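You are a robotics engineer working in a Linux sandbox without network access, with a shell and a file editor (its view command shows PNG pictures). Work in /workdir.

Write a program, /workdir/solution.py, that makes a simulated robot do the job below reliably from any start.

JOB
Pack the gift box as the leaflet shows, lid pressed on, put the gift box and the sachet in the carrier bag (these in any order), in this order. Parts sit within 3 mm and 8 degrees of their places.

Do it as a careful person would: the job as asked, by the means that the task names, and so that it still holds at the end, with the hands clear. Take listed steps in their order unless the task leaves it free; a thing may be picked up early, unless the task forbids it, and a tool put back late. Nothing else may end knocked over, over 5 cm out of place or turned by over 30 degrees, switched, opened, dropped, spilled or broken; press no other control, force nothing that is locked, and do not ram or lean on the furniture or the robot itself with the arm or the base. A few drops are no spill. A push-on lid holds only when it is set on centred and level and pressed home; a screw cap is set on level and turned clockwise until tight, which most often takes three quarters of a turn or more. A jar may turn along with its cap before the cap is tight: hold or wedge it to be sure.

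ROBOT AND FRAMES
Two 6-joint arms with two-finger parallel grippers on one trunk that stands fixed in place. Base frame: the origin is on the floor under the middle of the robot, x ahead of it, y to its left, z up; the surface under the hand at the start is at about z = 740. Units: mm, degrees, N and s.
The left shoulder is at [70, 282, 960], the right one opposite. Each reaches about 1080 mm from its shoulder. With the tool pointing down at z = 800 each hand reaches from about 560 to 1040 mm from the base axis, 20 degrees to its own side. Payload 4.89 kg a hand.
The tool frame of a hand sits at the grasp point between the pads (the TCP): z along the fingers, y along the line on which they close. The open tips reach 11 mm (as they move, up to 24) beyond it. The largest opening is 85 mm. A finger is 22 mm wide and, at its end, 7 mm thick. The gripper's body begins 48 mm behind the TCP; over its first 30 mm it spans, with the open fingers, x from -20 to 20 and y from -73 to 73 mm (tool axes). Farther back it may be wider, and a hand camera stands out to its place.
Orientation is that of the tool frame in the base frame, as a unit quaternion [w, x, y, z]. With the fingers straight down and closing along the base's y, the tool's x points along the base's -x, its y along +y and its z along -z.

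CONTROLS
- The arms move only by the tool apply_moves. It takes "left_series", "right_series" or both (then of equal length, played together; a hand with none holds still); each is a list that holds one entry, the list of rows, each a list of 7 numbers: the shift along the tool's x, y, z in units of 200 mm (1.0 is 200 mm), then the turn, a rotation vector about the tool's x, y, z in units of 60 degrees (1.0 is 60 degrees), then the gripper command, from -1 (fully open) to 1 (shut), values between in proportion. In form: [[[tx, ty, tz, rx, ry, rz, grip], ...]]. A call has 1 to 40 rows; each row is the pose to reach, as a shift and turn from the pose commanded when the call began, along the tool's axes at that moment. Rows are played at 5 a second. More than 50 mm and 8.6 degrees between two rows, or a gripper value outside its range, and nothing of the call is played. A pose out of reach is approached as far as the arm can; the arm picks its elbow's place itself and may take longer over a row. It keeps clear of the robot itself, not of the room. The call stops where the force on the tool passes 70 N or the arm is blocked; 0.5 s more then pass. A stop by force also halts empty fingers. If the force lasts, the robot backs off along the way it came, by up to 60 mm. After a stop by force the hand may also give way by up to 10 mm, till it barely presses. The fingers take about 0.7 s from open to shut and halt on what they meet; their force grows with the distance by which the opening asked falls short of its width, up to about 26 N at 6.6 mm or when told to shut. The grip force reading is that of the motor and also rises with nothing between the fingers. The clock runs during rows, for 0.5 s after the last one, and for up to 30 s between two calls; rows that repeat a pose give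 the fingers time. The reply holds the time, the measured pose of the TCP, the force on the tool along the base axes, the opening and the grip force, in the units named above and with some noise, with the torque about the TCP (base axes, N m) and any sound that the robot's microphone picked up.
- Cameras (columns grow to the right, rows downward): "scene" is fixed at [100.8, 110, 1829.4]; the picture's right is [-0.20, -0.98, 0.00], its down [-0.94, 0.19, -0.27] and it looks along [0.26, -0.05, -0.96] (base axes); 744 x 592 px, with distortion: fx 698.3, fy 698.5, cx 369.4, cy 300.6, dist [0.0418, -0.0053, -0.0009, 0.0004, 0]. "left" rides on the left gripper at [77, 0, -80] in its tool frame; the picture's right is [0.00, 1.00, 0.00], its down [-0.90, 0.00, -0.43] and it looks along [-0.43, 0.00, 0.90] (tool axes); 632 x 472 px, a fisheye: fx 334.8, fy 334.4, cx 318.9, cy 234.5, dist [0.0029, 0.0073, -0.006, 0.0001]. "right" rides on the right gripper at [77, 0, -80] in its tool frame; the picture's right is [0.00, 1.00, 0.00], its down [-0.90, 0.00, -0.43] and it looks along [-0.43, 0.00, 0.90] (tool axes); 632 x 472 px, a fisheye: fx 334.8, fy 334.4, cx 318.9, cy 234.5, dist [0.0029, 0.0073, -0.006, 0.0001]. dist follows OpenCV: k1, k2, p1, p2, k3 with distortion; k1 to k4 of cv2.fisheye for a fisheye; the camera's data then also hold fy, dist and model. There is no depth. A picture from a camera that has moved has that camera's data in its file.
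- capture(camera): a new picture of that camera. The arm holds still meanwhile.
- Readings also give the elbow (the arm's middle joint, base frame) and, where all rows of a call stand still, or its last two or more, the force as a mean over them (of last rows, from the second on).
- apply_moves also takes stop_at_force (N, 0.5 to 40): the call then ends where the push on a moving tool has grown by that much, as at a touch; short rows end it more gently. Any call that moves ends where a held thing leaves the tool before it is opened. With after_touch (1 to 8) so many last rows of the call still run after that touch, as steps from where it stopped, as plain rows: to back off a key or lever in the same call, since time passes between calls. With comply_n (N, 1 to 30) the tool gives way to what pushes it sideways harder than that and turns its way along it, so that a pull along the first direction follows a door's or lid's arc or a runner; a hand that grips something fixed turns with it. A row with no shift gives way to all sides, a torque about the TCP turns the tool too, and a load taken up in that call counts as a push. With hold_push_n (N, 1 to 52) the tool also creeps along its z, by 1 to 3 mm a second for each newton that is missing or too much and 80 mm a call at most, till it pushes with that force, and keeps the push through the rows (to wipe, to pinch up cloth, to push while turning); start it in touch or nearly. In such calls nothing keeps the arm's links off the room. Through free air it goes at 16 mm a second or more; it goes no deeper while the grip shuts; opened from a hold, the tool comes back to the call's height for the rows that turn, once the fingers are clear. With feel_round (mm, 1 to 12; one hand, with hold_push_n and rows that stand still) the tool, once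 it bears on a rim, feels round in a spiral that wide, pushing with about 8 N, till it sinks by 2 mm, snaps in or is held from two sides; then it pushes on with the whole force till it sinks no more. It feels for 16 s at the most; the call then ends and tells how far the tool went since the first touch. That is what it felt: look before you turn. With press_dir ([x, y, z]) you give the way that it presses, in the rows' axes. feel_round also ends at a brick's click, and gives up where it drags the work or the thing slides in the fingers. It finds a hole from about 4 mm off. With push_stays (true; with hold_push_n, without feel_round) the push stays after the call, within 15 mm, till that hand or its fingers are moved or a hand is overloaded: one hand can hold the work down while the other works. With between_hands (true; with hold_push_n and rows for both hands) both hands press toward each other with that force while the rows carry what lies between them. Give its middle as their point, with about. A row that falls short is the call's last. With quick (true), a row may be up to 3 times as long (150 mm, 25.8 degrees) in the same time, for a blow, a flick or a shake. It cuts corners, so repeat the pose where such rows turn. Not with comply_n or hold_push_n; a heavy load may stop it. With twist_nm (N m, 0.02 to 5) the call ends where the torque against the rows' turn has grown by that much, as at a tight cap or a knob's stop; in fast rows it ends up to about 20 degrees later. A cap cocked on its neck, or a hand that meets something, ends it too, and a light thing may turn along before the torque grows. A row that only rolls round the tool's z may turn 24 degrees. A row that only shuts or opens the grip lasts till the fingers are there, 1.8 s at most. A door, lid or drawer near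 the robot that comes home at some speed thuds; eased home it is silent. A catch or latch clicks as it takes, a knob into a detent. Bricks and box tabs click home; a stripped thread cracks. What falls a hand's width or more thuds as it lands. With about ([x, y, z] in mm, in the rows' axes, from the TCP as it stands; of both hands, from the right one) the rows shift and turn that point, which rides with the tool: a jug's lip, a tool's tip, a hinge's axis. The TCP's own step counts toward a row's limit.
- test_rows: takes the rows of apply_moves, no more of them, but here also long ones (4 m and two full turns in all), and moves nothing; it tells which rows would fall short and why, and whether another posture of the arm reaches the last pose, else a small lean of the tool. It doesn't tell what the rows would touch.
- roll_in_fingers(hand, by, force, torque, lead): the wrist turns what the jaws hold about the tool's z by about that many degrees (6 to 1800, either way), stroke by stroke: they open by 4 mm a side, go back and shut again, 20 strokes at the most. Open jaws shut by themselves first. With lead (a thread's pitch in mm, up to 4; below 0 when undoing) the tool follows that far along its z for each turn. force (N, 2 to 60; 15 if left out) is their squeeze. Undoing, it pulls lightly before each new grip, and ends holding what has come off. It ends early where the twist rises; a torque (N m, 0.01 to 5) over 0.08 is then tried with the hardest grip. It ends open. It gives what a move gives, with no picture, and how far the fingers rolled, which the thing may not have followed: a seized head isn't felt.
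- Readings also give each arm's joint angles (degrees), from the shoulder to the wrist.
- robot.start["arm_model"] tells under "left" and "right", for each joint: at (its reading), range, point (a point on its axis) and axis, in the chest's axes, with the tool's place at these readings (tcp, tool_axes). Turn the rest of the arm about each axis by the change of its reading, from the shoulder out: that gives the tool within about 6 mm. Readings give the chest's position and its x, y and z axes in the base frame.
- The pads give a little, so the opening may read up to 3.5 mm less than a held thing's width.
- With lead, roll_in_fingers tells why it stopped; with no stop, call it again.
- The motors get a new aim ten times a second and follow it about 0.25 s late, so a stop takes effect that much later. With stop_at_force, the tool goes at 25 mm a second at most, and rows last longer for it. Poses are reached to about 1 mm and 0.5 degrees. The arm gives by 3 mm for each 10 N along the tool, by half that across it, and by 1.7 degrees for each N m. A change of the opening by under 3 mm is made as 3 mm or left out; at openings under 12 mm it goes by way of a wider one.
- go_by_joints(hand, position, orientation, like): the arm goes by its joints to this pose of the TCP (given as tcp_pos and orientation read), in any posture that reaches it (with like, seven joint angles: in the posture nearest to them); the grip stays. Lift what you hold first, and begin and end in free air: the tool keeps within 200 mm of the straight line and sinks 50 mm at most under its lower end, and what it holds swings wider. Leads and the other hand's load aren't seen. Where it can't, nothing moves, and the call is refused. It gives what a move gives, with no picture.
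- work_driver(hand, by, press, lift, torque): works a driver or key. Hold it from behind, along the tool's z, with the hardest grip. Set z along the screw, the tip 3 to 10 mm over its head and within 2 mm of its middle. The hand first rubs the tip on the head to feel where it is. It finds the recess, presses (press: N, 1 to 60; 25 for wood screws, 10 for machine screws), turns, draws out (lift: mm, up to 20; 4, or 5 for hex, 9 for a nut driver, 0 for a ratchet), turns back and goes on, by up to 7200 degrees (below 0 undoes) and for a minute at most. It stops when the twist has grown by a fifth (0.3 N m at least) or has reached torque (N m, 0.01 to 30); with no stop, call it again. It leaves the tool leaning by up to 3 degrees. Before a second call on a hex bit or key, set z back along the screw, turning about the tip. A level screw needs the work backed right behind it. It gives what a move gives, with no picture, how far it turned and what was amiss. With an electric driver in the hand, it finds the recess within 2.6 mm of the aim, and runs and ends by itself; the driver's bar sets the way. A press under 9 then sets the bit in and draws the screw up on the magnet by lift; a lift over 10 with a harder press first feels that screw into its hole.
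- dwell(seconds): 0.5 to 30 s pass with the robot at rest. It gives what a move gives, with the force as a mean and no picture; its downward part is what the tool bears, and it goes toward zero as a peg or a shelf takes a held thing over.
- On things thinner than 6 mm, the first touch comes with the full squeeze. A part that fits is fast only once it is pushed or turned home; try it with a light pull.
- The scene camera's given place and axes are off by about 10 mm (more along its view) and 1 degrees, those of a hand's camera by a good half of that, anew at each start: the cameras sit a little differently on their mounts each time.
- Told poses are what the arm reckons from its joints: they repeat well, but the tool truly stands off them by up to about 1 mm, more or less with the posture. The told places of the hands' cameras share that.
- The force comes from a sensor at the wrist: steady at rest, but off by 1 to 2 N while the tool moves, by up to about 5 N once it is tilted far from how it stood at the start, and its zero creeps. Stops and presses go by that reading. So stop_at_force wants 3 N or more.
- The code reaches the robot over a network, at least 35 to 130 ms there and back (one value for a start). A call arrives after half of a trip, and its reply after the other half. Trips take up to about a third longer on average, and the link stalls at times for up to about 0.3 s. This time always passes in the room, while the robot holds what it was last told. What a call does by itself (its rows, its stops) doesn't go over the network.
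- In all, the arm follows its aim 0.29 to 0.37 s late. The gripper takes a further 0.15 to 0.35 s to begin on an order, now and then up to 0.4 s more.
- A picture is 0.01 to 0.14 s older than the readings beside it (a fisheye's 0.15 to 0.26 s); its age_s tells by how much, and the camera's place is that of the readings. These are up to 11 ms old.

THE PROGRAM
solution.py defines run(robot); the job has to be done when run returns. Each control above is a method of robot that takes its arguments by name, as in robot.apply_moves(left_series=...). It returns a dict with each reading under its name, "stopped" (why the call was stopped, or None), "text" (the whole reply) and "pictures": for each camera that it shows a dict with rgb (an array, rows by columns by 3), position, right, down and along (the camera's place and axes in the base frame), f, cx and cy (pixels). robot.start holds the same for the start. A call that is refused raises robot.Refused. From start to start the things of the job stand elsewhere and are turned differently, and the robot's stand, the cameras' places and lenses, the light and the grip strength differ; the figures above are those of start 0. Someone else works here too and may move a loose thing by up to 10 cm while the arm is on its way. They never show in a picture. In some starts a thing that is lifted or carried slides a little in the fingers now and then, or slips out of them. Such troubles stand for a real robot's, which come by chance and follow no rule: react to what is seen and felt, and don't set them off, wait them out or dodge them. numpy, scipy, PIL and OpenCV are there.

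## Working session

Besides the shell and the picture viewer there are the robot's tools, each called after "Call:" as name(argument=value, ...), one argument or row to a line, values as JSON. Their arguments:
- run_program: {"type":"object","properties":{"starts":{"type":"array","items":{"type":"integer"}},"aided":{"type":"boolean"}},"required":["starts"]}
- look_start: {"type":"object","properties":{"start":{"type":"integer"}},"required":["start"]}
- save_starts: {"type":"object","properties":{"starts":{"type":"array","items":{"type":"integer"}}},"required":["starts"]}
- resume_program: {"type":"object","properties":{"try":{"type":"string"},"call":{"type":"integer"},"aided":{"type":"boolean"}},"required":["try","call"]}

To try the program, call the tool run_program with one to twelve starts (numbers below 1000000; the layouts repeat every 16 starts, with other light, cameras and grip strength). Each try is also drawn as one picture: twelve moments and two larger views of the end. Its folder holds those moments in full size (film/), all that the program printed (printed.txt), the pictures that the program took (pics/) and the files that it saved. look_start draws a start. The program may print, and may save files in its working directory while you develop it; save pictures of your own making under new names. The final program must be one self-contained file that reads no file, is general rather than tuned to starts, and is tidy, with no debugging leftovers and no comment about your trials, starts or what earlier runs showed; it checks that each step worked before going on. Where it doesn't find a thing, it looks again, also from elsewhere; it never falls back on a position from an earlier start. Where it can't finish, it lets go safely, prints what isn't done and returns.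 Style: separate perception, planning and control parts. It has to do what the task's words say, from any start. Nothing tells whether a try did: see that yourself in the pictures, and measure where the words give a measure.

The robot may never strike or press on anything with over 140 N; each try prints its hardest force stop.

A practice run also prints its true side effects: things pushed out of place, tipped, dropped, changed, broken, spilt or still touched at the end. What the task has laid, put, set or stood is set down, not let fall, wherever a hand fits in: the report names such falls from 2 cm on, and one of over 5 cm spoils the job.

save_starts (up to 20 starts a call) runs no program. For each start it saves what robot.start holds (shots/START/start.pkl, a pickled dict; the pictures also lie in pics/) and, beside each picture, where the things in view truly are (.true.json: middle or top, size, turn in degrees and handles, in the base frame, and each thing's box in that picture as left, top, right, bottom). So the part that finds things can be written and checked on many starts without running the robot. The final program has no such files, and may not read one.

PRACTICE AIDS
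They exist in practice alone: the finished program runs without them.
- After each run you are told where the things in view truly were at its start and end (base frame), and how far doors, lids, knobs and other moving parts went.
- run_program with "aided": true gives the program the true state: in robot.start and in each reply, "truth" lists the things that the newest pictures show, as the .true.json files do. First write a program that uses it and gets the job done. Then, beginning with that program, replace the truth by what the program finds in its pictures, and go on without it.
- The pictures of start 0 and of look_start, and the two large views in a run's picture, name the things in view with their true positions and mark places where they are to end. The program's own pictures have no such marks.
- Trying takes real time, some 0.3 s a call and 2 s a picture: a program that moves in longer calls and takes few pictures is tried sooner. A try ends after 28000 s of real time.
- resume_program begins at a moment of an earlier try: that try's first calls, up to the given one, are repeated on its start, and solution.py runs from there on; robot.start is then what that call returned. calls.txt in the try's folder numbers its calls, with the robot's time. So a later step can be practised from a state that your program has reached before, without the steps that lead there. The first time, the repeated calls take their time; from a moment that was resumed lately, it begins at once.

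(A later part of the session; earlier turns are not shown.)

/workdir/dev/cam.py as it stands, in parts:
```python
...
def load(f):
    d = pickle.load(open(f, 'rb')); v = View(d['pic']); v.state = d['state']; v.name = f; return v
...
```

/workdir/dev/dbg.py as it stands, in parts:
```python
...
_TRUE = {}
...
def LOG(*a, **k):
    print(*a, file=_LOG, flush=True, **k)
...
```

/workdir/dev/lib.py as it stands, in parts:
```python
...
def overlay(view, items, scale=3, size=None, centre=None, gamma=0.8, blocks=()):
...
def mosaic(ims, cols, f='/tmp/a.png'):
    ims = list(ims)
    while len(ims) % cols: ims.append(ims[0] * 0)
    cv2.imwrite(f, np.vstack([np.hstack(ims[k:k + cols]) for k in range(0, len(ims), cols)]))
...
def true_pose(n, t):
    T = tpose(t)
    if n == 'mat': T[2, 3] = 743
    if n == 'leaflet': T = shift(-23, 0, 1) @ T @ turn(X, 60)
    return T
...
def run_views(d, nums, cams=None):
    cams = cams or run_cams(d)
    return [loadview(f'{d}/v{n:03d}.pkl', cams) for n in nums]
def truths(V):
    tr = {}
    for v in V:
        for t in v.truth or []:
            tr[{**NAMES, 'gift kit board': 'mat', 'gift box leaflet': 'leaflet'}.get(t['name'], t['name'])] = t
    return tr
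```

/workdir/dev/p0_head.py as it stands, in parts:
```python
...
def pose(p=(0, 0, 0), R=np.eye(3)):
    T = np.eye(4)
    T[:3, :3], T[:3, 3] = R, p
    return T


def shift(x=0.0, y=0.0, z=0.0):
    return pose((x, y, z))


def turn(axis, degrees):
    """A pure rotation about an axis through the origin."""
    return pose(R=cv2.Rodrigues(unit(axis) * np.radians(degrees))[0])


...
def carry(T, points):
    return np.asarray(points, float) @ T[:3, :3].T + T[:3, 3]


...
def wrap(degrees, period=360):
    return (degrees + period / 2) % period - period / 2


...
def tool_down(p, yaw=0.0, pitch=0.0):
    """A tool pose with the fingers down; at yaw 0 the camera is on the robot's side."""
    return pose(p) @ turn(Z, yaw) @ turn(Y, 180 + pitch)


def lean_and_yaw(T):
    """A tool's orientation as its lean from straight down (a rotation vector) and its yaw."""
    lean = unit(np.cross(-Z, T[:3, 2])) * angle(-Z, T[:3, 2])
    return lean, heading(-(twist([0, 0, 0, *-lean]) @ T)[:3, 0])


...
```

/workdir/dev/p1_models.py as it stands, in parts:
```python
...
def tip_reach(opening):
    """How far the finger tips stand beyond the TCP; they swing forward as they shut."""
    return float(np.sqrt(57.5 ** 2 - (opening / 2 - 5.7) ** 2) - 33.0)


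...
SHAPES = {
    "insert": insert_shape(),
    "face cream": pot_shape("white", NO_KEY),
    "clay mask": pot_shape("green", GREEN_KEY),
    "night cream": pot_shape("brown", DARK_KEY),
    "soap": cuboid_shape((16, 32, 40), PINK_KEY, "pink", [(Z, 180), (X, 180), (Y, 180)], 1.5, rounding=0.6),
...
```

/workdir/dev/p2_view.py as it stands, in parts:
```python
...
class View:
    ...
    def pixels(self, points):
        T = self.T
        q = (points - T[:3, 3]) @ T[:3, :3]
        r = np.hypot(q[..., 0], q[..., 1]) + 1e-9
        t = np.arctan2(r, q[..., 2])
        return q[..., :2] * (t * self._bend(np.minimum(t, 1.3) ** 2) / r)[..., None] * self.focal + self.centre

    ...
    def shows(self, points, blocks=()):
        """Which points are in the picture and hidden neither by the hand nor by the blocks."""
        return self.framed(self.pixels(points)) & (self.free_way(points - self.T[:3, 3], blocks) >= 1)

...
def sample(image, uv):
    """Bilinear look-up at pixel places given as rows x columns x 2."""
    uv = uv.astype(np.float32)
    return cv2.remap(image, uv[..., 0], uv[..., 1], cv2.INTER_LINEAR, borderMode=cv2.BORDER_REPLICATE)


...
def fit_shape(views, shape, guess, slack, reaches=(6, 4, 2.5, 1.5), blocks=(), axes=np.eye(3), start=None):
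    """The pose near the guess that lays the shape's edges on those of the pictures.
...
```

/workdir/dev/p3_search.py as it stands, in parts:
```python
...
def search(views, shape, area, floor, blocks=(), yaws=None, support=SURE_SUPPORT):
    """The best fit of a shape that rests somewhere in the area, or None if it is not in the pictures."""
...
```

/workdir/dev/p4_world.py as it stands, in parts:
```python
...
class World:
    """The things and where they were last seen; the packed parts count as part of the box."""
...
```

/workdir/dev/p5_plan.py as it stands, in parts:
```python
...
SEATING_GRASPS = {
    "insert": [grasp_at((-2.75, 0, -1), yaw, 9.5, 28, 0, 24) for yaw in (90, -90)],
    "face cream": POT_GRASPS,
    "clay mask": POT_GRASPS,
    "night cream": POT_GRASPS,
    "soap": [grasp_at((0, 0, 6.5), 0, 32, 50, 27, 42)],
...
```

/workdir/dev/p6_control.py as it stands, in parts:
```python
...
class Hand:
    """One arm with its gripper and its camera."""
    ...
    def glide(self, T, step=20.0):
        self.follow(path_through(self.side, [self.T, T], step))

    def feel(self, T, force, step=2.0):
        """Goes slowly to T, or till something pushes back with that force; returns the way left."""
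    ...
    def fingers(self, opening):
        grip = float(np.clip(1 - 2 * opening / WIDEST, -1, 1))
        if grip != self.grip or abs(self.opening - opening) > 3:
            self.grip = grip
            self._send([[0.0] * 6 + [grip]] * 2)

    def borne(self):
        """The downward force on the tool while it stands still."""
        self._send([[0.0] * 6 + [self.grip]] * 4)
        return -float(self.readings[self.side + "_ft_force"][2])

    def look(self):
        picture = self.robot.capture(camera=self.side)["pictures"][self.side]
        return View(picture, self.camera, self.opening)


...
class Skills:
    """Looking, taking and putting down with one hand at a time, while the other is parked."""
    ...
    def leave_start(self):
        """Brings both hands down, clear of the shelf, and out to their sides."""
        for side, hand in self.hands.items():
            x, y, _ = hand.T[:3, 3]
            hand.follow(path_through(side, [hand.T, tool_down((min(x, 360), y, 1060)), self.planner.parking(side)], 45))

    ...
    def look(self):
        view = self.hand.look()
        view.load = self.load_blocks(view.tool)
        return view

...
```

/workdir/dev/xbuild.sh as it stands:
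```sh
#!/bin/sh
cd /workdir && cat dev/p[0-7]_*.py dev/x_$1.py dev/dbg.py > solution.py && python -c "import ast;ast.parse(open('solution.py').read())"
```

```bash
cd /workdir && grep -E ">>>|hold_push|stop_at" runs/016_start6/log.txt | sed -E 's/stopped in row.*as was asked.*/STOP/' | cut -c1-330
```

```text
#4 t162.2 right {'stop_at_force': 4.5} [535.7, 5.8, 786.1] F [-0.4, -0.5, 1.4] M [0.06, -0.06, -0.01] w 6.5 20.1 STOP
>>> w 0 0 short 0.5 [536.0, 2.0, 762.0] 0 [535.0, 2.0, 755.0] -92.0
>>>   lifted [535.0, 2.0, 781.0] 0 [535.0, 2.0, 755.0]
#8 t168.0 right {'stop_at_force': 4.5} [538.0, 5.5, 800.0] F [-0.5, 0.3, 0.8] M [-0.02, -0.09, 0.0] w 6.5 20.3 STOP
>>> w 2 0 short 14.4 [538.0, 2.0, 776.0] 0 [535.0, 2.0, 755.0] -92.0
#9 t169.8 right {'hold_push_n': 3} [538.0, 5.6, 799.9] F [-0.8, -0.1, 2.7] M [-0.03, -0.1, -0.01] w 6.5 20.0  
#10 t178.6 right {'hold_push_n': 3} [540.2, 5.5, 786.0] F [-0.1, 0.3, 0.8] M [-0.01, -0.03, 0.01] w 6.5 19.8  
>>>   after short 0.4 [540.0, 2.0, 762.0] 0 [540.0, 3.0, 755.0] -92.0
>>>   lifted [541.0, 2.0, 780.0] 0 [540.0, 3.0, 755.0]
#14 t185.0 right {'stop_at_force': 4.5} [540.4, 7.9, 793.1] F [0.2, 0.0, 1.2] M [0.08, 0.01, 0.01] w 6.7 20.1 STOP
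>>> w 0 2 short 7.5 [540.0, 5.0, 769.0] 5 [540.0, 3.0, 755.0] -92.0
#15 t186.9 right {'hold_push_n': 3} [540.0, 8.2, 793.1] F [0.0, -0.7, 2.8] M [0.19, -0.03, -0.01] w 6.7 19.9  
#16 t195.6 right {'hold_push_n': 3} [542.3, 8.5, 790.5] F [0.0, 0.6, 0.5] M [-0.08, 0.0, 0.0] w 6.5 20.4  
>>>   after short 4.9 [542.0, 5.0, 767.0] 2 [542.0, 6.0, 755.0] -92.0
>>>   lifted [543.0, 5.0, 782.0] 2 [542.0, 6.0, 755.0]
#20 t202.7 right {'stop_at_force': 4.5} [540.0, 9.4, 785.8] F [-0.1, 0.0, 1.3] M [-0.05, 0.0, 0.0] w 6.5 20.5 STOP
>>> w -2 0 short 0.2 [540.0, 6.0, 762.0] 0 [540.0, 6.0, 755.0] -92.0
>>>   lifted [540.0, 7.0, 781.0] 0 [540.0, 6.0, 755.0]
#24 t209.2 right {'stop_at_force': 4.5} [539.6, 7.1, 792.3] F [0.3, 0.7, 2.1] M [-0.19, 0.02, 0.03] w 6.7 21.0 STOP
>>> w 0 -2 short 6.7 [540.0, 3.0, 769.0] 5 [540.0, 5.0, 755.0] -92.0
#25 t211.1 right {'hold_push_n': 3} [539.6, 7.0, 792.1] F [0.2, 0.2, 3.2] M [-0.18, 0.0, 0.01] w 6.7 20.2  
#26 t219.8 right {'hold_push_n': 3} [543.3, 7.5, 785.6] F [-0.7, 0.6, 3.4] M [0.07, 0.06, 0.04] w 6.5 20.5  
>>>   after short 0.0 [543.0, 4.0, 762.0] 0 [542.0, 5.0, 755.0] -92.0
>>>   lifted [543.0, 4.0, 780.0] 0 [542.0, 4.0, 755.0]
#30 t226.9 right {'stop_at_force': 4.5} [543.5, 9.2, 785.6] F [-0.2, -0.2, 0.9] M [-0.01, -0.04, 0.0] w 6.5 20.2 STOP
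>>> w 1.5 1.5 short 0.0 [544.0, 6.0, 762.0] 0 [544.0, 5.0, 755.0] -92.0
>>>   lifted [544.0, 6.0, 781.0] 0 [544.0, 5.0, 755.0]
#34 t233.4 right {'stop_at_force': 4.5} [542.4, 10.2, 792.5] F [-0.2, -0.3, 1.8] M [0.09, -0.06, 0.0] w 6.7 20.3 STOP
>>> w -1.8 1.8 short 6.9 [542.0, 7.0, 769.0] 5 [543.0, 6.0, 755.0] -93.0
#35 t235.3 right {'hold_push_n': 3} [542.5, 10.4, 792.5] F [-0.4, -0.8, 2.9] M [0.24, -0.08, 0.0] w 6.7 20.9  
#36 t244.0 right {'hold_push_n': 3} [545.1, 9.9, 791.3] F [0.0, -0.1, 0.3] M [0.0, 0.02, 0.0] w 6.5 20.8  
>>>   after short 5.7 [545.0, 7.0, 768.0] 2 [545.0, 7.0, 755.0] -92.0
>>>   lifted [545.0, 7.0, 782.0] 2 [545.0, 7.0, 755.0]
#40 t249.4 right {'stop_at_force': 4.5} [547.7, 10.7, 799.2] F [-0.2, -0.6, 1.4] M [0.02, -0.07, 0.0] w 6.5 20.3 STOP
>>> f 2 0 short 13.6 [548.0, 7.0, 776.0] 0 [545.0, 7.0, 755.0] -92.0
#41 t251.3 right {'hold_push_n': 3} [547.6, 10.2, 799.2] F [-0.7, -0.7, 2.8] M [0.03, -0.08, 0.02] w 6.5 20.9  
#42 t257.5 right {'hold_push_n': 6, 'feel_round': 4} [544.8, 10.7, 785.4] F [0.0, -0.4, 1.4] M [-0.01, 0.02, 0.0] w 6.5 20.3 stopped in row 4 (right hand): it sank and bears again, or is held from two sides; the commanded pose is now the measured one ['the right tool went since the first touch: [-2.7, 0.6, -14.0]', 'stopped in r
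>>>   after short -0.2 [545.0, 8.0, 762.0] 0 [545.0, 8.0, 755.0] -93.0
>>>   lifted [545.0, 7.0, 781.0] 0 [545.0, 8.0, 755.0]
#46 t264.1 right {'stop_at_force': 4.5} [545.6, 12.9, 792.5] F [-0.1, 0.0, 1.7] M [0.04, 0.01, 0.0] w 6.7 20.6 STOP
>>> f 0 2 short 6.9 [546.0, 10.0, 769.0] 5 [545.0, 8.0, 755.0] -92.0
#47 t266.0 right {'hold_push_n': 3} [545.5, 13.0, 792.6] F [0.0, -0.5, 2.9] M [0.19, 0.03, 0.0] w 6.7 20.3  
#48 t281.8 right {'hold_push_n': 6, 'feel_round': 4} [549.2, 12.7, 784.9] F [-0.1, -0.5, 0.6] M [0.07, -0.01, 0.02] w 6.5 20.4 stopped in row 4 (right hand): it sank and bears again, or is held from two sides; the commanded pose is now the measured one ['the right tool went since the first touch: [3.4, -0.4, -7.2]', 'stopped in 
>>>   after short -0.7 [549.0, 9.0, 762.0] 0 [549.0, 9.0, 755.0] -92.0
>>>   lifted [549.0, 9.0, 782.0] 0 [549.0, 9.0, 755.0]
#52 t288.4 right {'stop_at_force': 4.5} [547.7, 10.5, 791.7] F [0.6, 0.3, 2.2] M [-0.18, 0.01, 0.05] w 6.7 20.1 STOP
>>> f -1.8 -1.8 short 6.1 [548.0, 7.0, 769.0] 4 [548.0, 9.0, 755.0] -92.0
#53 t290.3 right {'hold_push_n': 3} [547.7, 10.5, 791.5] F [0.5, 0.6, 2.9] M [-0.26, 0.02, 0.03] w 6.7 20.6  
#54 t304.7 right {'hold_push_n': 6, 'feel_round': 4} [545.6, 14.9, 784.4] F [-0.4, -0.2, 1.2] M [0.0, -0.09, 0.0] w 6.5 20.0 stopped in row 4 (right hand): it sank and bears again, or is held from two sides; the commanded pose is now the measured one ['the right tool went since the first touch: [-2.2, 4.3, -6.6]', 'stopped in ro
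>>>   after short -1.2 [546.0, 12.0, 762.0] 0 [546.0, 12.0, 755.0] -92.0
>>>   lifted [546.0, 12.0, 782.0] 1 [546.0, 12.0, 755.0]
```

```bash
cd /workdir && for s in 1 2 4 7 8 12; do echo == $s; sed -n '/lid PECK/,/lid SEAT/p' runs/015_start$s/log.txt | grep -B100 -m1 SEAT | grep -E "PECK|heard|hold_push|stop_at|snapped|SEAT|TRUTH" | sed -E 's/stopped in row.*as was asked.*/STOP/' | cut -c1-150;  grep -B1 "lid PECK" runs/015_start$s/log.txt | grep heard | cut -c1-100; done
```

```text
== 1
lid PECK 0 short -0.9
#307 t482.9 right {'stop_at_force': 4} [529.6, 3.1, 821.2] F [0.6, 0.7, 1.0] w 0.0 24.1 STOP
#308 t485.6 right {'hold_push_n': 8} [530.0, 3.2, 820.8] F [0.6, 0.7, 8.5] w 0.0 24.0  
#309 t488.4 right {'hold_push_n': 12} [530.2, 3.6, 820.6] F [0.3, 0.6, 11.2] w 0.0 24.5  
#310 t491.2 right {'hold_push_n': 17} [530.3, 3.3, 819.6] F [-1.3, -0.1, 17.8] w 0.0 24.3  ['heard: snap']
snapped True height -1.6
lid SEAT [ 1.07 -0.58 -0.93  0.51 -0.27  0.03] s 0.93 140 col 1.01
== 2
lid PECK 0 short -0.3
#311 t514.4 left  [613.7, -34.4, 797.9] F [-0.1, -0.1, 0.0] w 67.7 0.1  ['heard: snap']
#316 t524.0 left {'stop_at_force': 4} [613.3, -44.3, 821.4] F [0.5, -1.1, 0.4] w 0.0 14.7 STOP
snapped True height 0.2
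lid SEAT [-0.03 -0.34  0.43  0.01 -0.16  0.06] s 0.87 140 col 0.88
== 4
lid PECK 0 short 0.3
#305 t488.5 left {'stop_at_force': 4} [543.3, -47.5, 821.3] F [0.8, 1.1, 1.4] w 0.0 15.9 STOP
#306 t491.2 left {'hold_push_n': 8} [543.8, -47.8, 821.0] F [-0.2, 1.7, 7.5] w 0.0 16.4  
#307 t493.9 left {'hold_push_n': 12} [543.8, -47.7, 820.8] F [1.0, 0.6, 11.1] w 0.0 15.9  
#308 t496.6 left {'hold_push_n': 17} [544.1, -47.7, 819.7] F [0.3, 0.6, 15.6] w 0.0 16.4  ['heard: snap']
snapped True height -1.5
lid SEAT [-0.56 -0.29 -0.15 -0.21  0.42 -0.04] s 0.65 140 col 0.80
== 7
lid PECK 0 short -0.2
#305 t487.9 right  [535.4, -1.6, 798.0] F [-0.1, 0.5, -1.0] w 68.4 0.1  ['heard: snap']
#310 t496.9 right {'stop_at_force': 4} [535.3, 8.0, 820.9] F [-0.2, 0.6, -0.3] w 0.0 26.0 STOP
snapped True height -0.3
lid SEAT [-0.6   0.34  0.5  -0.11  0.1  -0.29] s 0.91 140 col 1.01
== 8
lid PECK 0 short -0.5
#361 t567.9 left {'stop_at_force': 4} [547.6, 92.9, 821.3] F [0.3, 0.0, 0.7] w 0.0 25.6 STOP
#362 t570.5 left {'hold_push_n': 8} [547.9, 92.6, 821.1] F [-0.8, 0.5, 7.4] w 0.0 25.7  
#363 t573.2 left {'hold_push_n': 12} [548.2, 92.4, 819.5] F [-2.0, 1.1, 11.9] w 0.0 26.2  ['heard: snap']
snapped True height -1.7
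lid SEAT [-0.88 -0.79 -0.55  0.02  0.09 -0.22] s 0.88 140 col 0.91
== 12
lid PECK 0 short -0.3
#304 t484.1 left {'stop_at_force': 4} [526.6, -83.1, 821.2] F [-0.2, 0.3, 1.5] w 0.0 29.8 STOP
#305 t486.7 left {'hold_push_n': 8} [527.0, -83.6, 820.9] F [0.3, 0.5, 8.5] w 0.0 29.4  
#306 t489.4 left {'hold_push_n': 12} [527.0, -83.8, 820.5] F [-0.7, -0.4, 12.4] w 0.0 30.0  
#307 t492.1 left {'hold_push_n': 17} [527.1, -83.7, 819.4] F [-1.4, 2.2, 17.2] w 0.0 29.7  ['heard: snap']
snapped True height -1.8
lid SEAT [ 1.17  0.   -0.57 -0.11 -0.08  0.24] s 0.95 140 col 0.91
```

```bash
cd /workdir && grep -h -B3 -E "TROUBLE (there is no free|the (tag|lid|clay mask|night cream) is not where)" runs/015_start{1,2,4,11,12}/log.txt | sed -E 's/np.float64//g' | cut -c1-200; grep -h "no way" runs/015_*/log.txt | cut -c1-200 | head -20
```

```text
#227 t359.1 left  [456.0, 146.1, 877.2] F [-0.7, 0.2, 0.2] w 69.9 0.0  
#228 capture left
tag refit 1 [(0.45), (0.45)] 124 col 0.36 moved [ 0.1  -0.31 -0.13] err [-1.2 -0.4  0. ] tilt 0.0
TROUBLE the tag is not where it was w228.pkl
--
#264 capture right
lid refit 3 [(0.62), (0.63)] 496 col 0.82 moved [ 0.  0. -0.] err [-45.9  58.8  -0.6] tilt 0.0
lid newest 0.00 140
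TROUBLE the lid is not where it was w264.pkl
--
#347 t578.7 right  [611.3, -44.7, 819.4] F [0.1, 0.1, -2.2] w 58.0 8.9  
box lifted, weight 3.60 error [-0.11  0.    0.45 -0.    0.01  0.  ]
no way from [611.3 -44.7 819.4] (array([-0.01, -0.32,  0.  ]), 84.7323396792977) to [ 420.14 -340.46 1054.58] (array([-0.01,  0.  ,  0.  ]), -89.78070425145025)
TROUBLE there is no free way for the right hand w347.pkl
--
#340 t558.1 right  [544.5, -49.6, 818.7] F [0.1, 0.1, -3.2] w 57.9 10.2  
box lifted, weight 3.00 error [ 0.21 -0.   -0.84  0.    0.16 -0.  ]
no way from [544.5 -49.6 818.7] (array([ 0.32,  0.32, -0.  ]), 90.0) to [ 372.88 -391.75 1053.26] (array([-0.16, -0.  ,  0.  ]), -89.84767048238096)
TROUBLE there is no free way for the right hand w340.pkl
--
#157 capture left
clay mask refit 3 [(0.65), (0.25)] 353 col 0.73 moved [-0.09 -0.09  0.07] err [-38.7 -36.5   4. ] tilt 16.7
clay mask newest 0.01 80
TROUBLE the clay mask is not where it was w157.pkl
--
#262 t457.8 left  [394.7, -106.5, 828.6] F [0.2, 0.6, 0.9] w 52.8 0.0  
#263 capture left
night cream refit 2 [(0.56), (0.52)] 255 col 0.76 moved [ 0.21 -0.38 -0.01] err [-0.2  0.2 -0. ] tilt 90.0
TROUBLE the night cream is not where it was w263.pkl
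--
#223 t351.7 right  [461.2, 63.0, 877.9] F [0.3, 0.5, -1.2] w 70.0 0.1  
#224 capture right
tag refit 1 [(0.42), (0.41)] 124 col 0.61 moved [-0.28  1.36 -0.07] err [-0.7  1.3  0. ] tilt 0.0
TROUBLE the tag is not where it was w224.pkl
no way from [611.3 -44.7 819.4] (array([-0.01, -0.32,  0.  ]), 84.7323396792977) to [ 420.14 -340.46 1054.58] (array([-0.01,  0.  ,  0.  ]), -89.78070425145025)
no way from [544.5 -49.6 818.7] (array([ 0.32,  0.32, -0.  ]), 90.0) to [ 372.88 -391.75 1053.26] (array([-0.16, -0.  ,  0.  ]), -89.84767048238096)
```

```bash
cd /workdir && cat > /tmp/t4.py <<'E'
exec(open('/workdir/dev/lib.py').read())
ims=[]
for d,n,name in (('runs/015_start1',228,'tag'),('runs/015_start12',224,'tag'),('runs/015_start11',263,'night cream')):
    V=run_views(d,[n]); w=pickle.load(open(d+'/w%03d.pkl'%n,'rb')); tr=truths(V)
    T=true_pose(name,tr[name])
    if name!='tag':
        T=search(V,SHAPES[name],[(c-40,c+40) for c in T[:2,3]],746,support=0.3).T
    f=fit_shape(V,SHAPES[name],T,[2,2,1,1,1,3]); print(f.support)
    ims.append(overlay(V[0],[(SHAPES[name],f.T)],scale=4,size=(500,500)))
    ims.append(overlay(V[0],[],scale=4,size=(500,500),centre=V[0].pixels(f.T[:3,3])))
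mosaic(ims[::2]+ims[1::2],3)
E
python3 /tmp/t4.py
```

```text
0.45379914183486775
0.41081609743691794
0.6193821615807048
```

View /tmp/a.png

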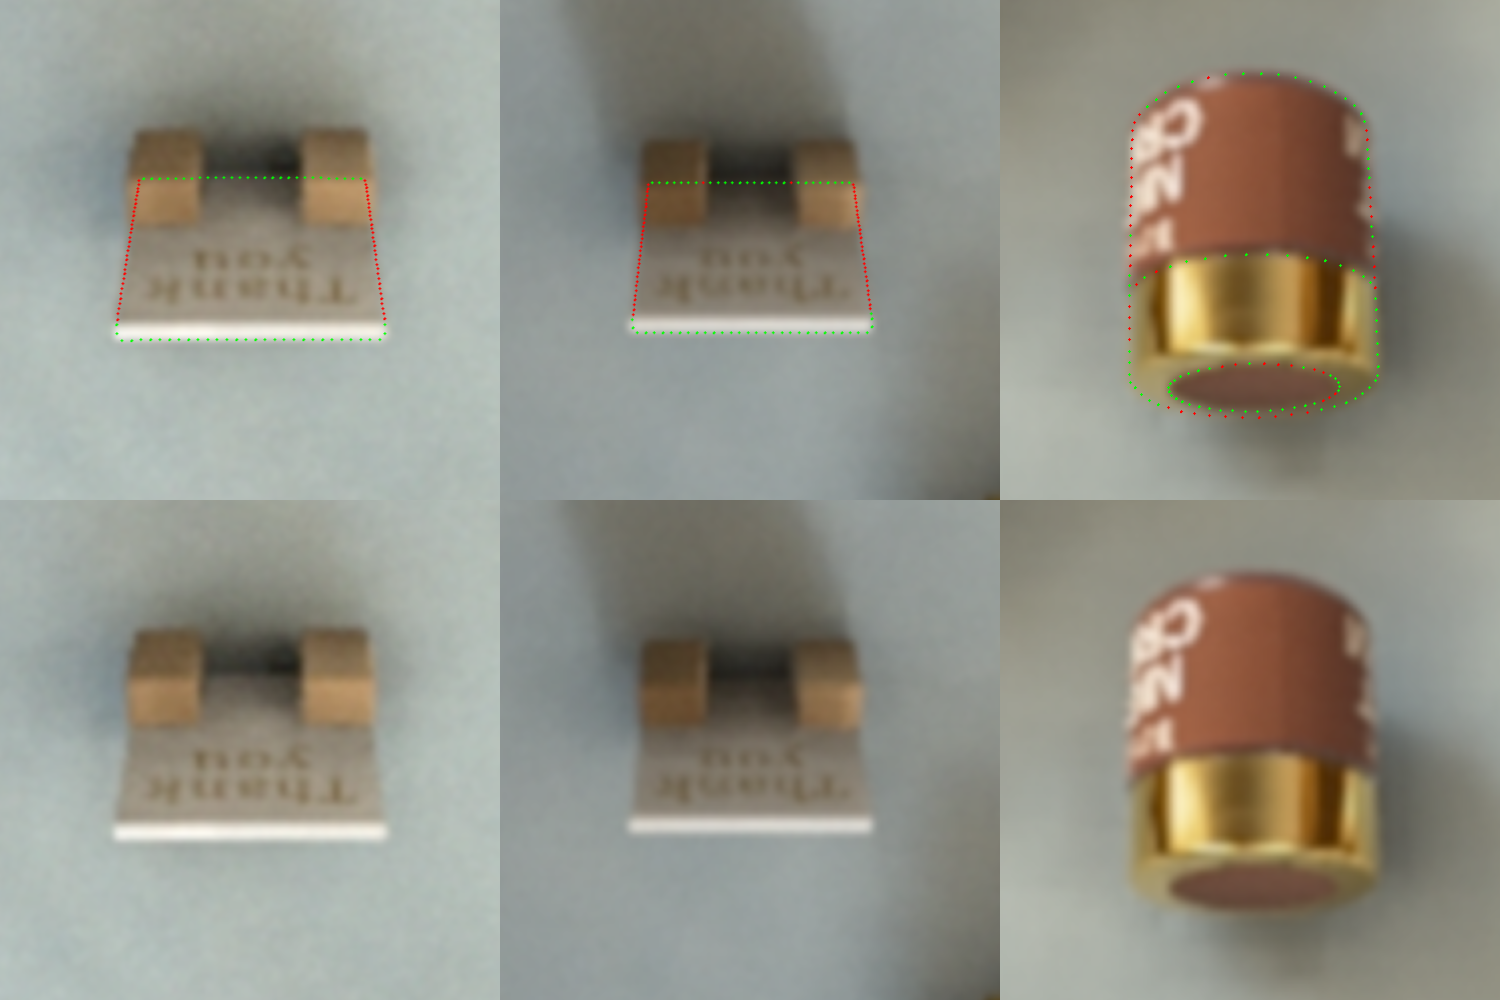

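```bash
cd /workdir && cat > /tmp/t5.py <<'E'
exec(open('/workdir/dev/lib.py').read())
d='runs/015_start12'
ns=[int(f[-7:-4]) for f in sorted(glob.glob(d+'/v*.pkl'))][:18]
V=run_views(d,ns); tr=truths(V)
L=true_pose('leaflet',tr['leaflet'])
u,v=np.meshgrid(np.arange(-210,210,.3),np.arange(150,-150,-.3))
P=carry(L,np.stack([u,v,0*u],-1).reshape(-1,3)).reshape(*u.shape,3)
best=sorted(V,key=lambda w:-w.shows(P[::50,::50].reshape(-1,3)).mean()/np.linalg.norm(w.T[:3,3]-L[:3,3]))[0]
im=sample(np.asarray(best.rgb,np.float32),best.pixels(P))[...,::-1].astype(np.uint8)
T=true_pose('tag',tr['tag'])
t=[overlay(w,[],scale=6,size=(280,280),centre=w.pixels(T[:3,3])) for w in V if w.shows(T[:3,3][None]+10*Z)[0]][:10]
while len(t)<10: t.append(t[0]*0)
row=np.vstack([np.hstack(t[:5]),np.hstack(t[5:])])
cv2.imwrite('/tmp/a.png',np.vstack([im[:,:1400],row]))
E
python3 /tmp/t5.py; python3 - <<'E'
import json
d=json.load(open('/workdir/shots/12/pics/000_scene.true.json'))
print([k for k in d]); 
for t in d['things']:
    if 'tag' in t['name'] or 'soap' in t['name']: print(t)
E
```

```text
['time_s', 'things']
{'name': 'pink guest soap', 'centre': [472.0, 288.0, 760.0], 'size': [16.0, 32.0, 40.0], 'yaw': 137.0, 'tilt': 0, 'foot_top_z': [740.0, 780.0], 'box': [145, 293, 173, 316]}
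{'name': 'small thank-you tag', 'centre': [448.0, 63.0, 766.0], 'size': [34.0, 2.0, 40.0], 'yaw': -92.0, 'tilt': 0, 'foot_top_z': [746.0, 786.0], 'box': [286, 268, 308, 281]}
```

View /tmp/a.png

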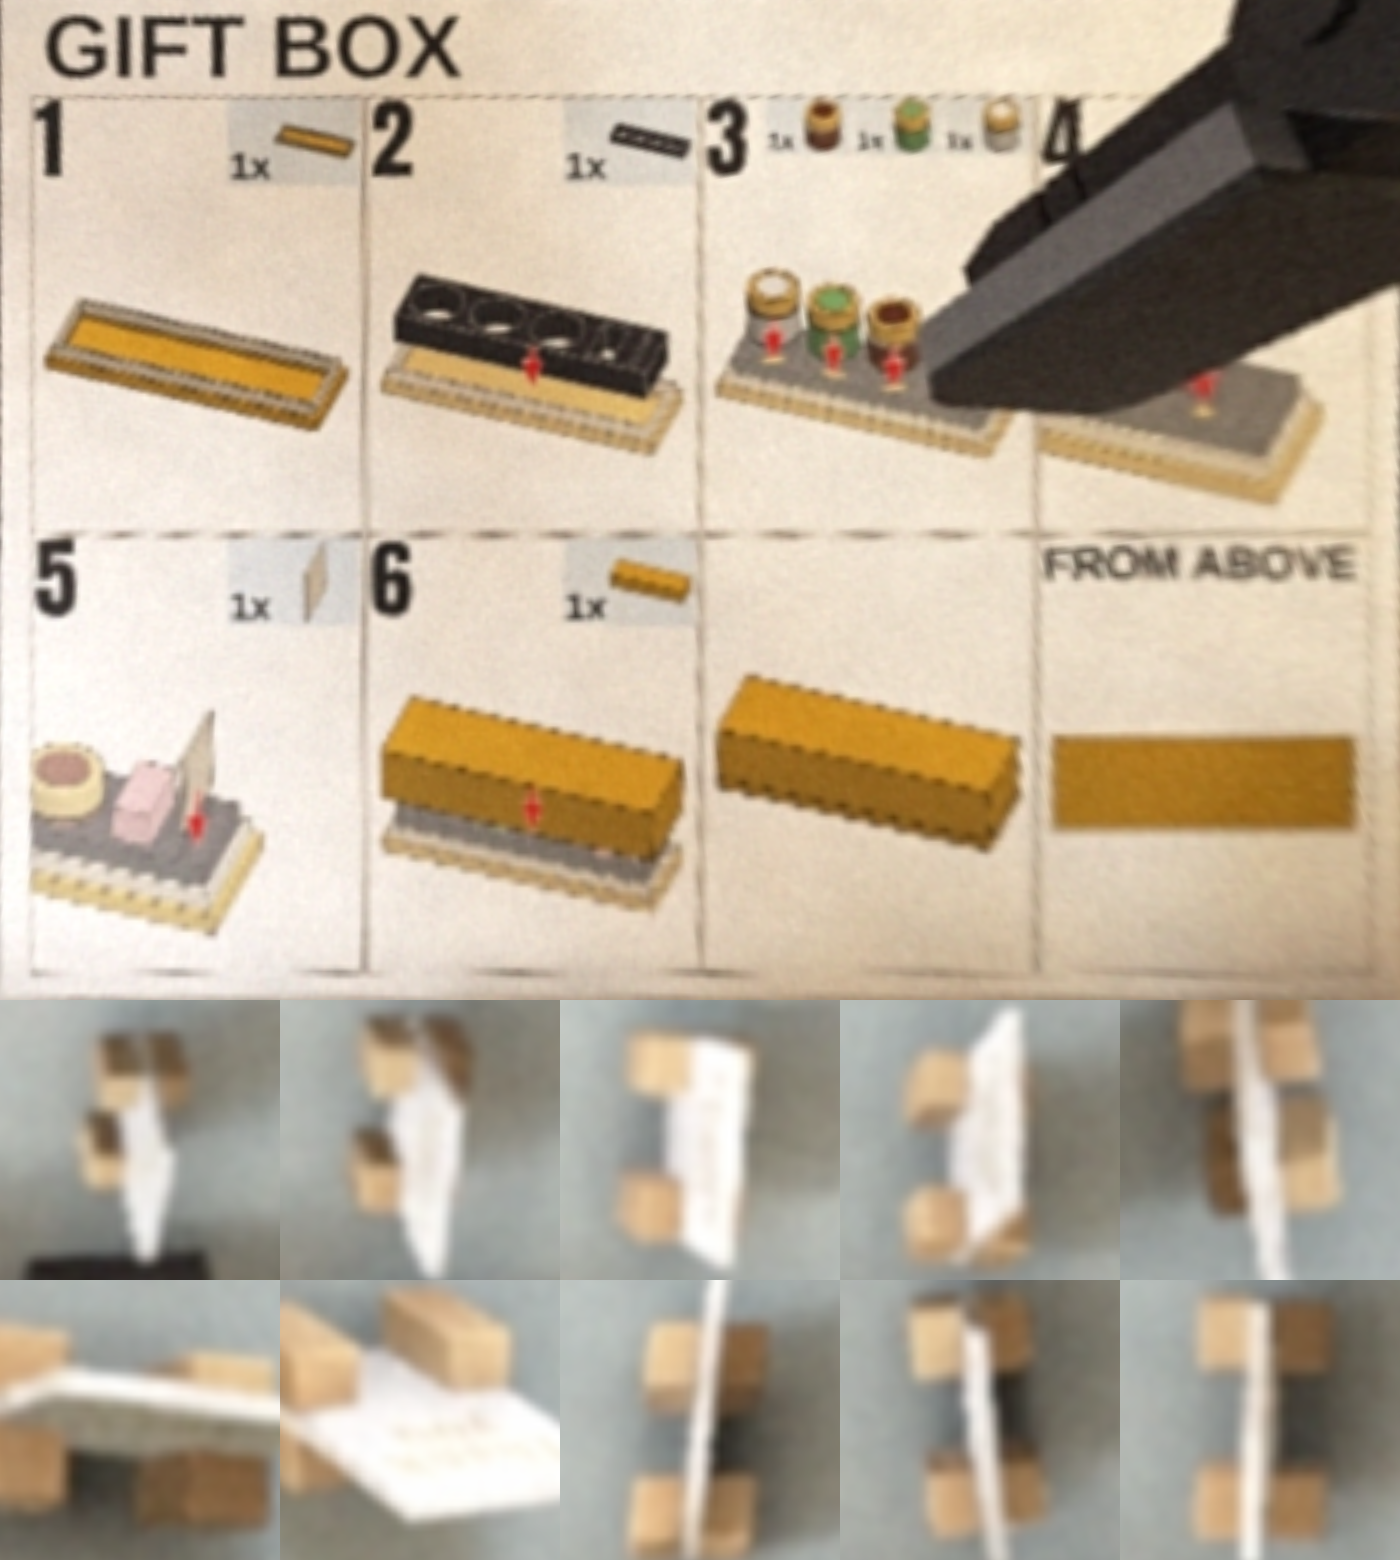

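```bash
cd /workdir
tail -3 runs/015_start6/log.txt | cut -c1-150; cat > dev/x_flat.py <<'E'

def run(robot):
    readings = {k: v for k, v in robot.start.items() if k != 'pictures'}
    side = 'right' if readings['right_tcp_pos'][1] > -330 else 'left'
    hand = Hand(robot, 'right', readings); hand.grip = -1.0
    hand.fingers(50)
    hand.glide(tool_down((430, 16, 930), 90), 40)
    hand.look()
    for lean, squeeze in ((0, 33), (30, 33), (-45, 32.5), (30, 31), (0, 0)):
        t = _TRUE['tag']; c = np.array(t['centre']); LOG('>>> tag', t)
        yaw = t['yaw'] + 90
        yaw = 90 + wrap(yaw - 90, 180)
        R = tool_down((0, 0, 0), yaw, lean)
        along = turn(Z, yaw)[:3, 0]
        corner = np.array([0, 0, tip_reach(34)]) + (11 * np.sign(-R[2, 0]) * X if lean else 0)
        spot = np.array([c[0], c[1], 746.0]) + along * 14 * (np.sign(lean) or 1)
        A = shift(*(spot - R[:3, :3] @ corner)) @ R
        hand.fingers(44)
        hand.glide(shift(z=70) @ A, 30); hand.look()
        hand.glide(shift(z=10) @ A); hand.look()
        hand.feel(shift(z=-6) @ A, 3.5)
        LOG('>>> touch', lean, hand.T[:3, 3] - A[:3, 3])
        hand.fingers(squeeze)
        hand.borne()
        hand.glide(shift(z=30) @ hand.T, 10); hand.look()
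        LOG('>>> lifted', _TRUE['tag'], hand.opening, hand.squeeze)
        if hand.squeeze > 1:
            B = hand.T
            hand.glide(shift(z=70) @ B); hand.glide(pose(hand.T[:3, 3]) @ tool_down((0, 0, 0), yaw, -lean or 40)); hand.look()
            LOG('>>> turned', _TRUE['tag'], hand.opening, hand.squeeze)
            hand.glide(shift(z=70) @ B); hand.glide(shift(z=-20) @ B)
            hand.feel(shift(z=-35) @ B, 3)
        hand.fingers(44)
        hand.glide(shift(z=70) @ hand.T); hand.look()
E
sh dev/xbuild.sh flat
```

```text
TROUBLE the box is not to be seen w656.pkl
#658 t1143.8 right  [311.3, -355.3, 1069.8] F [0.4, 0.3, 0.5] w 0.0 15.2  
real 1096 in calls 927 cpu 148 calls 658
```

Call:
resume_program(
  try="015_start6",
  call=658,
  aided=true,
)

```text
start 6: the program crashed; ended at 1011 s after 12 calls; force stops 1, the hardest at 75 N; side effects: gs bag was pushed out of place; gs card is still touched; picture: runs/017_start6/film.png
truly, at the start (base frame, mm): gift box middle [535.0, 2.0, 755.0], turned -92.0 degrees; black box insert middle [455.0, 5.0, 758.0], turned -92.0 degrees; mini face cream pot middle [325.0, 274.0, 763.0], turned 98.0 degrees; mini clay mask pot middle [340.0, 153.0, 766.0], turned -61.0 degrees; mini night cream pot middle [520.0, 154.0, 766.0], turned -68.0 degrees; pink guest soap middle [397.0, 135.0, 766.0], turned 41.0 degrees; small thank-you tag middle [455.0, 150.0, 766.0], turned -92.0 degrees; gold box lid middle [372.0, 8.0, 767.0], turned -92.0 degrees; carrier bag middle [481.0, -322.0, 802.0]; sachet middle [518.0, 340.0, 794.0], turned -119.0 degrees
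truly, at the end (base frame, mm): gift box middle [293.0, -256.0, 752.0], turned -168.0 degrees; black box insert middle [292.0, -257.0, 759.0], turned -168.0 degrees; mini face cream pot middle [356.0, -245.0, 769.0], turned 45.0 degrees; mini clay mask pot middle [317.0, -253.0, 768.0], turned -89.0 degrees; mini night cream pot middle [276.0, -262.0, 767.0], turned -95.0 degrees; pink guest soap middle [383.0, -75.0, 762.0], turned -42.0 degrees; small thank-you tag middle [433.0, 80.0, 766.0], turned -92.0 degrees; gold box lid middle [324.0, -56.0, 767.0], turned -110.0 degrees; carrier bag middle [493.0, -441.0, 802.0]; sachet middle [587.0, 250.0, 759.0], turned -112.0 degrees; gift kit board middle [441.0, 26.0, 751.0], turned -92.0 degrees; gift box leaflet middle [730.0, -36.0, 873.0], turned -90.0 degrees
truly, parts that move: white carton right bottom flap turns from 90 (shut) to 0 (open) degrees: -0 at the start, -0 to -0 on the way, -0 at the end; white carton back bottom flap turns from 90 (shut) to 0 (open) degrees: 0 at the start, 0 to 0 on the way, 0 at the end; white carton back wall turns from 90 (shut) to 0 (open) degrees: 178 at the start, 178 to 178 on the way, 178 at the end
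Traceback (most recent call last):
  File "solution.py", line 1998, in run
    try: _run(_Spy(robot))
         ~~~~^^^^^^^^^^^^^
  File "solution.py", line 1944, in run
    hand.glide(shift(z=30) @ hand.T, 10); hand.look()
    ~~~~~~~~~~^^^^^^^^^^^^^^^^^^^^^^^^^^
  File "solution.py", line 1373, in glide
    self.follow(path_through(self.side, [self.T, T], step))
    ~~~~~~~~~~~^^^^^^^^^^^^^^^^^^^^^^^^^^^^^^^^^^^^^^^^^^^^
  File "solution.py", line 1369, in follow
    if self._play(path + path[-1:]):
       ~~~~~~~~~~^^^^^^^^^^^^^^^^^^
  File "solution.py", line 1352, in _play
    if self._send(as_rows(base, poses[:count], self.grip), **options):
       ~~~~~~~~~~^^^^^^^^^^^^^^^^^^^^^^^^^^^^^^^^^^^^^^^^^^^^^^^^^^^^
  File "solution.py", line 1344, in _send
    raise Trouble("what the hand held has slipped out")
<run_path>.Trouble: what the hand held has slipped out
```

```bash
cd /workdir && cat > dev/x_flat.py <<'E'

def run(robot):
    world = World(); sk = Skills(robot, world)
    sk.leave_start()
    hand = sk.hands['left']
    hand.glide(tool_down((360, 150, 1000), -90, 15), 45); hand.look()
    t = _TRUE['tag']; c = np.array(t['centre'])
    hand.fingers(16)
    A = pose(c) @ turn(Z, t['yaw']) @ SEATING_GRASPS['tag'][0].T
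    if abs(wrap(lean_and_yaw(A)[1] + 90)) > 90: A = A @ turn(Z, 180)
    hand.glide(shift(z=70) @ A, 40); hand.glide(shift(z=20) @ A); hand.feel(A, 5); hand.fingers(0)
    hand.glide(shift(z=60) @ A); hand.look()
    others = [np.array(v['centre'][:2]) for k, v in _TRUE.items() if k not in ('tag', 'mat')]
    m = np.array(_TRUE['mat']['centre'][:2])
    spot = max((m + (x, y) for x in range(-80, 81, 10) for y in range(60, 220, 10)), key=lambda p: min(np.linalg.norm(p - o) for o in others + [c[:2]]))
    B = tool_down((*spot, A[2, 3] + 12), 0) @ turn(X, 35)
    hand.glide(shift(z=50) @ B, 30); hand.glide(B); hand.fingers(30); hand.glide(shift(z=70) @ B)
    hand.glide(tool_down((*spot, 860), 0)); hand.look()
    for lean, squeeze in ((0, 33), (30, 33), (-45, 32.5), (30, 31), (-30, 33), (0, 0)):
        t = _TRUE['tag']; c = np.array(t['centre']); LOG('>>> tag', t)
        yaw = wrap(t['yaw'] + 90, 180)
        R = tool_down((0, 0, 0), yaw, lean)
        along = turn(Z, yaw)[:3, 0]
        corner = np.array([0, 0, tip_reach(34)]) + (11 * np.sign(-R[2, 0]) * X if lean else 0)
        spot = np.array([c[0], c[1], 746.0]) + along * 14 * (np.sign(lean) or 1)
        A = shift(*(spot - R[:3, :3] @ corner)) @ R
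        hand.fingers(44)
        hand.glide(shift(z=70) @ A, 30); hand.look()
        hand.glide(shift(z=10) @ A); hand.look()
        hand.feel(shift(z=-6) @ A, 3.5)
        LOG('>>> touch', lean, hand.T[:3, 3] - A[:3, 3])
        try:
            hand.fingers(squeeze)
            hand.borne()
            hand.glide(shift(z=30) @ hand.T, 10); hand.look()
            LOG('>>> lifted', _TRUE['tag'], hand.opening, hand.squeeze)
            if hand.squeeze > 0.7:
                B = hand.T
                hand.glide(shift(z=70) @ B); hand.glide(pose(hand.T[:3, 3]) @ tool_down((0, 0, 0), yaw, -lean or 40)); hand.look()
                LOG('>>> turned', _TRUE['tag'], hand.opening, hand.squeeze)
                hand.glide(shift(z=70) @ B); hand.glide(shift(z=-20) @ B)
                hand.feel(shift(z=-35) @ B, 3)
        except Trouble as e: LOG('>>>', e)
        try:
            hand.fingers(44)
            hand.glide(shift(z=70) @ hand.T); hand.look()
        except Trouble as e: LOG('>>>', e)
E
sh dev/xbuild.sh flat
```

```text
(no output)
```

Call:
run_program(
  starts=[3,12],
  aided=true,
)

```text
start 3: the program ran to its end; ended at 219 s after 126 calls; force stops 0; side effects: none; picture: runs/018_start3/film.png
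truly, at the start (base frame, mm): gift box middle [601.0, -104.0, 755.0], turned 83.0 degrees; black box insert middle [504.0, -123.0, 758.0], turned -92.0 degrees; mini face cream pot middle [388.0, 38.0, 766.0], turned 48.0 degrees; mini clay mask pot middle [530.0, 159.0, 766.0], turned 30.0 degrees; mini night cream pot middle [443.0, 99.0, 766.0], turned -102.0 degrees; pink guest soap middle [599.0, 65.0, 766.0], turned 64.0 degrees; small thank-you tag middle [503.0, 22.0, 766.0], turned -92.0 degrees; gold box lid middle [382.0, -151.0, 767.0], turned -102.0 degrees; carrier bag middle [531.0, -472.0, 802.0]; sachet middle [614.0, 175.0, 794.0], turned -86.0 degrees
truly, at the end (base frame, mm): gift box middle [601.0, -104.0, 755.0], turned 83.0 degrees; black box insert middle [504.0, -123.0, 758.0], turned -92.0 degrees; mini face cream pot middle [388.0, 38.0, 766.0], turned 48.0 degrees; mini clay mask pot middle [530.0, 159.0, 766.0], turned 30.0 degrees; mini night cream pot middle [443.0, 99.0, 766.0], turned -102.0 degrees; pink guest soap middle [599.0, 65.0, 766.0], turned 64.0 degrees; small thank-you tag middle [430.0, 172.0, 747.0], turned 1.0 degrees; gold box lid middle [382.0, -151.0, 767.0], turned -102.0 degrees; carrier bag middle [531.0, -472.0, 802.0]; sachet middle [614.0, 175.0, 794.0], turned -86.0 degrees; gift kit board middle [511.0, -33.0, 751.0], turned -92.0 degrees
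truly, parts that move: white carton right bottom flap turns from 90 (shut) to 0 (open) degrees: -0 at the start, -0 to -0 on the way, -0 at the end; white carton back bottom flap turns from 90 (shut) to 0 (open) degrees: 0 at the start, 0 to 0 on the way, 0 at the end; white carton right wall turns from 90 (shut) to 0 (open) degrees: 2 at the start, 2 to 2 on the way, 2 at the end; white carton back wall turns from 90 (shut) to 0 (open) degrees: 178 at the start, 178 to 178 on the way, 178 at the end

start 12: the program ran to its end; ended at 230 s after 127 calls; force stops 0; side effects: none; picture: runs/018_start12/film.png
truly, at the start (base frame, mm): gift box middle [527.0, -85.0, 755.0], turned -92.0 degrees; black box insert middle [447.0, -82.0, 758.0], turned -92.0 degrees; mini face cream pot middle [319.0, 153.0, 763.0], turned 125.0 degrees; mini clay mask pot middle [514.0, 90.0, 766.0], turned 118.0 degrees; mini night cream pot middle [316.0, 93.0, 763.0], turned 169.0 degrees; pink guest soap middle [472.0, 288.0, 760.0], turned 137.0 degrees; small thank-you tag middle [448.0, 63.0, 766.0], turned -92.0 degrees; gold box lid middle [344.0, -75.0, 767.0], turned -92.0 degrees; carrier bag middle [481.0, -422.0, 802.0]; sachet middle [373.0, 262.0, 794.0], turned 98.0 degrees
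truly, at the end (base frame, mm): gift box middle [527.0, -85.0, 755.0], turned -92.0 degrees; black box insert middle [447.0, -82.0, 758.0], turned -92.0 degrees; mini face cream pot middle [319.0, 153.0, 763.0], turned 125.0 degrees; mini clay mask pot middle [514.0, 90.0, 766.0], turned 118.0 degrees; mini night cream pot middle [315.0, 93.0, 763.0], turned 169.0 degrees; pink guest soap middle [472.0, 288.0, 760.0], turned 137.0 degrees; small thank-you tag middle [445.0, 174.0, 747.0], turned -1.0 degrees; gold box lid middle [344.0, -75.0, 767.0], turned -92.0 degrees; carrier bag middle [481.0, -422.0, 802.0]; sachet middle [372.0, 261.0, 794.0], turned 95.0 degrees; gift kit board middle [456.0, 8.0, 751.0], turned -92.0 degrees; gift box leaflet middle [717.0, -122.0, 873.0], turned -90.0 degrees
truly, parts that move: white carton right bottom flap turns from 90 (shut) to 0 (open) degrees: -0 at the start, -0 to -0 on the way, -0 at the end; white carton back bottom flap turns from 90 (shut) to 0 (open) degrees: 0 at the start, 0 to 0 on the way, 0 at the end; white carton right wall turns from 90 (shut) to 0 (open) degrees: 2 at the start, 2 to 2 on the way, 2 at the end; white carton back wall turns from 90 (shut) to 0 (open) degrees: 178 at the start, 178 to 178 on the way, 178 at the end
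```

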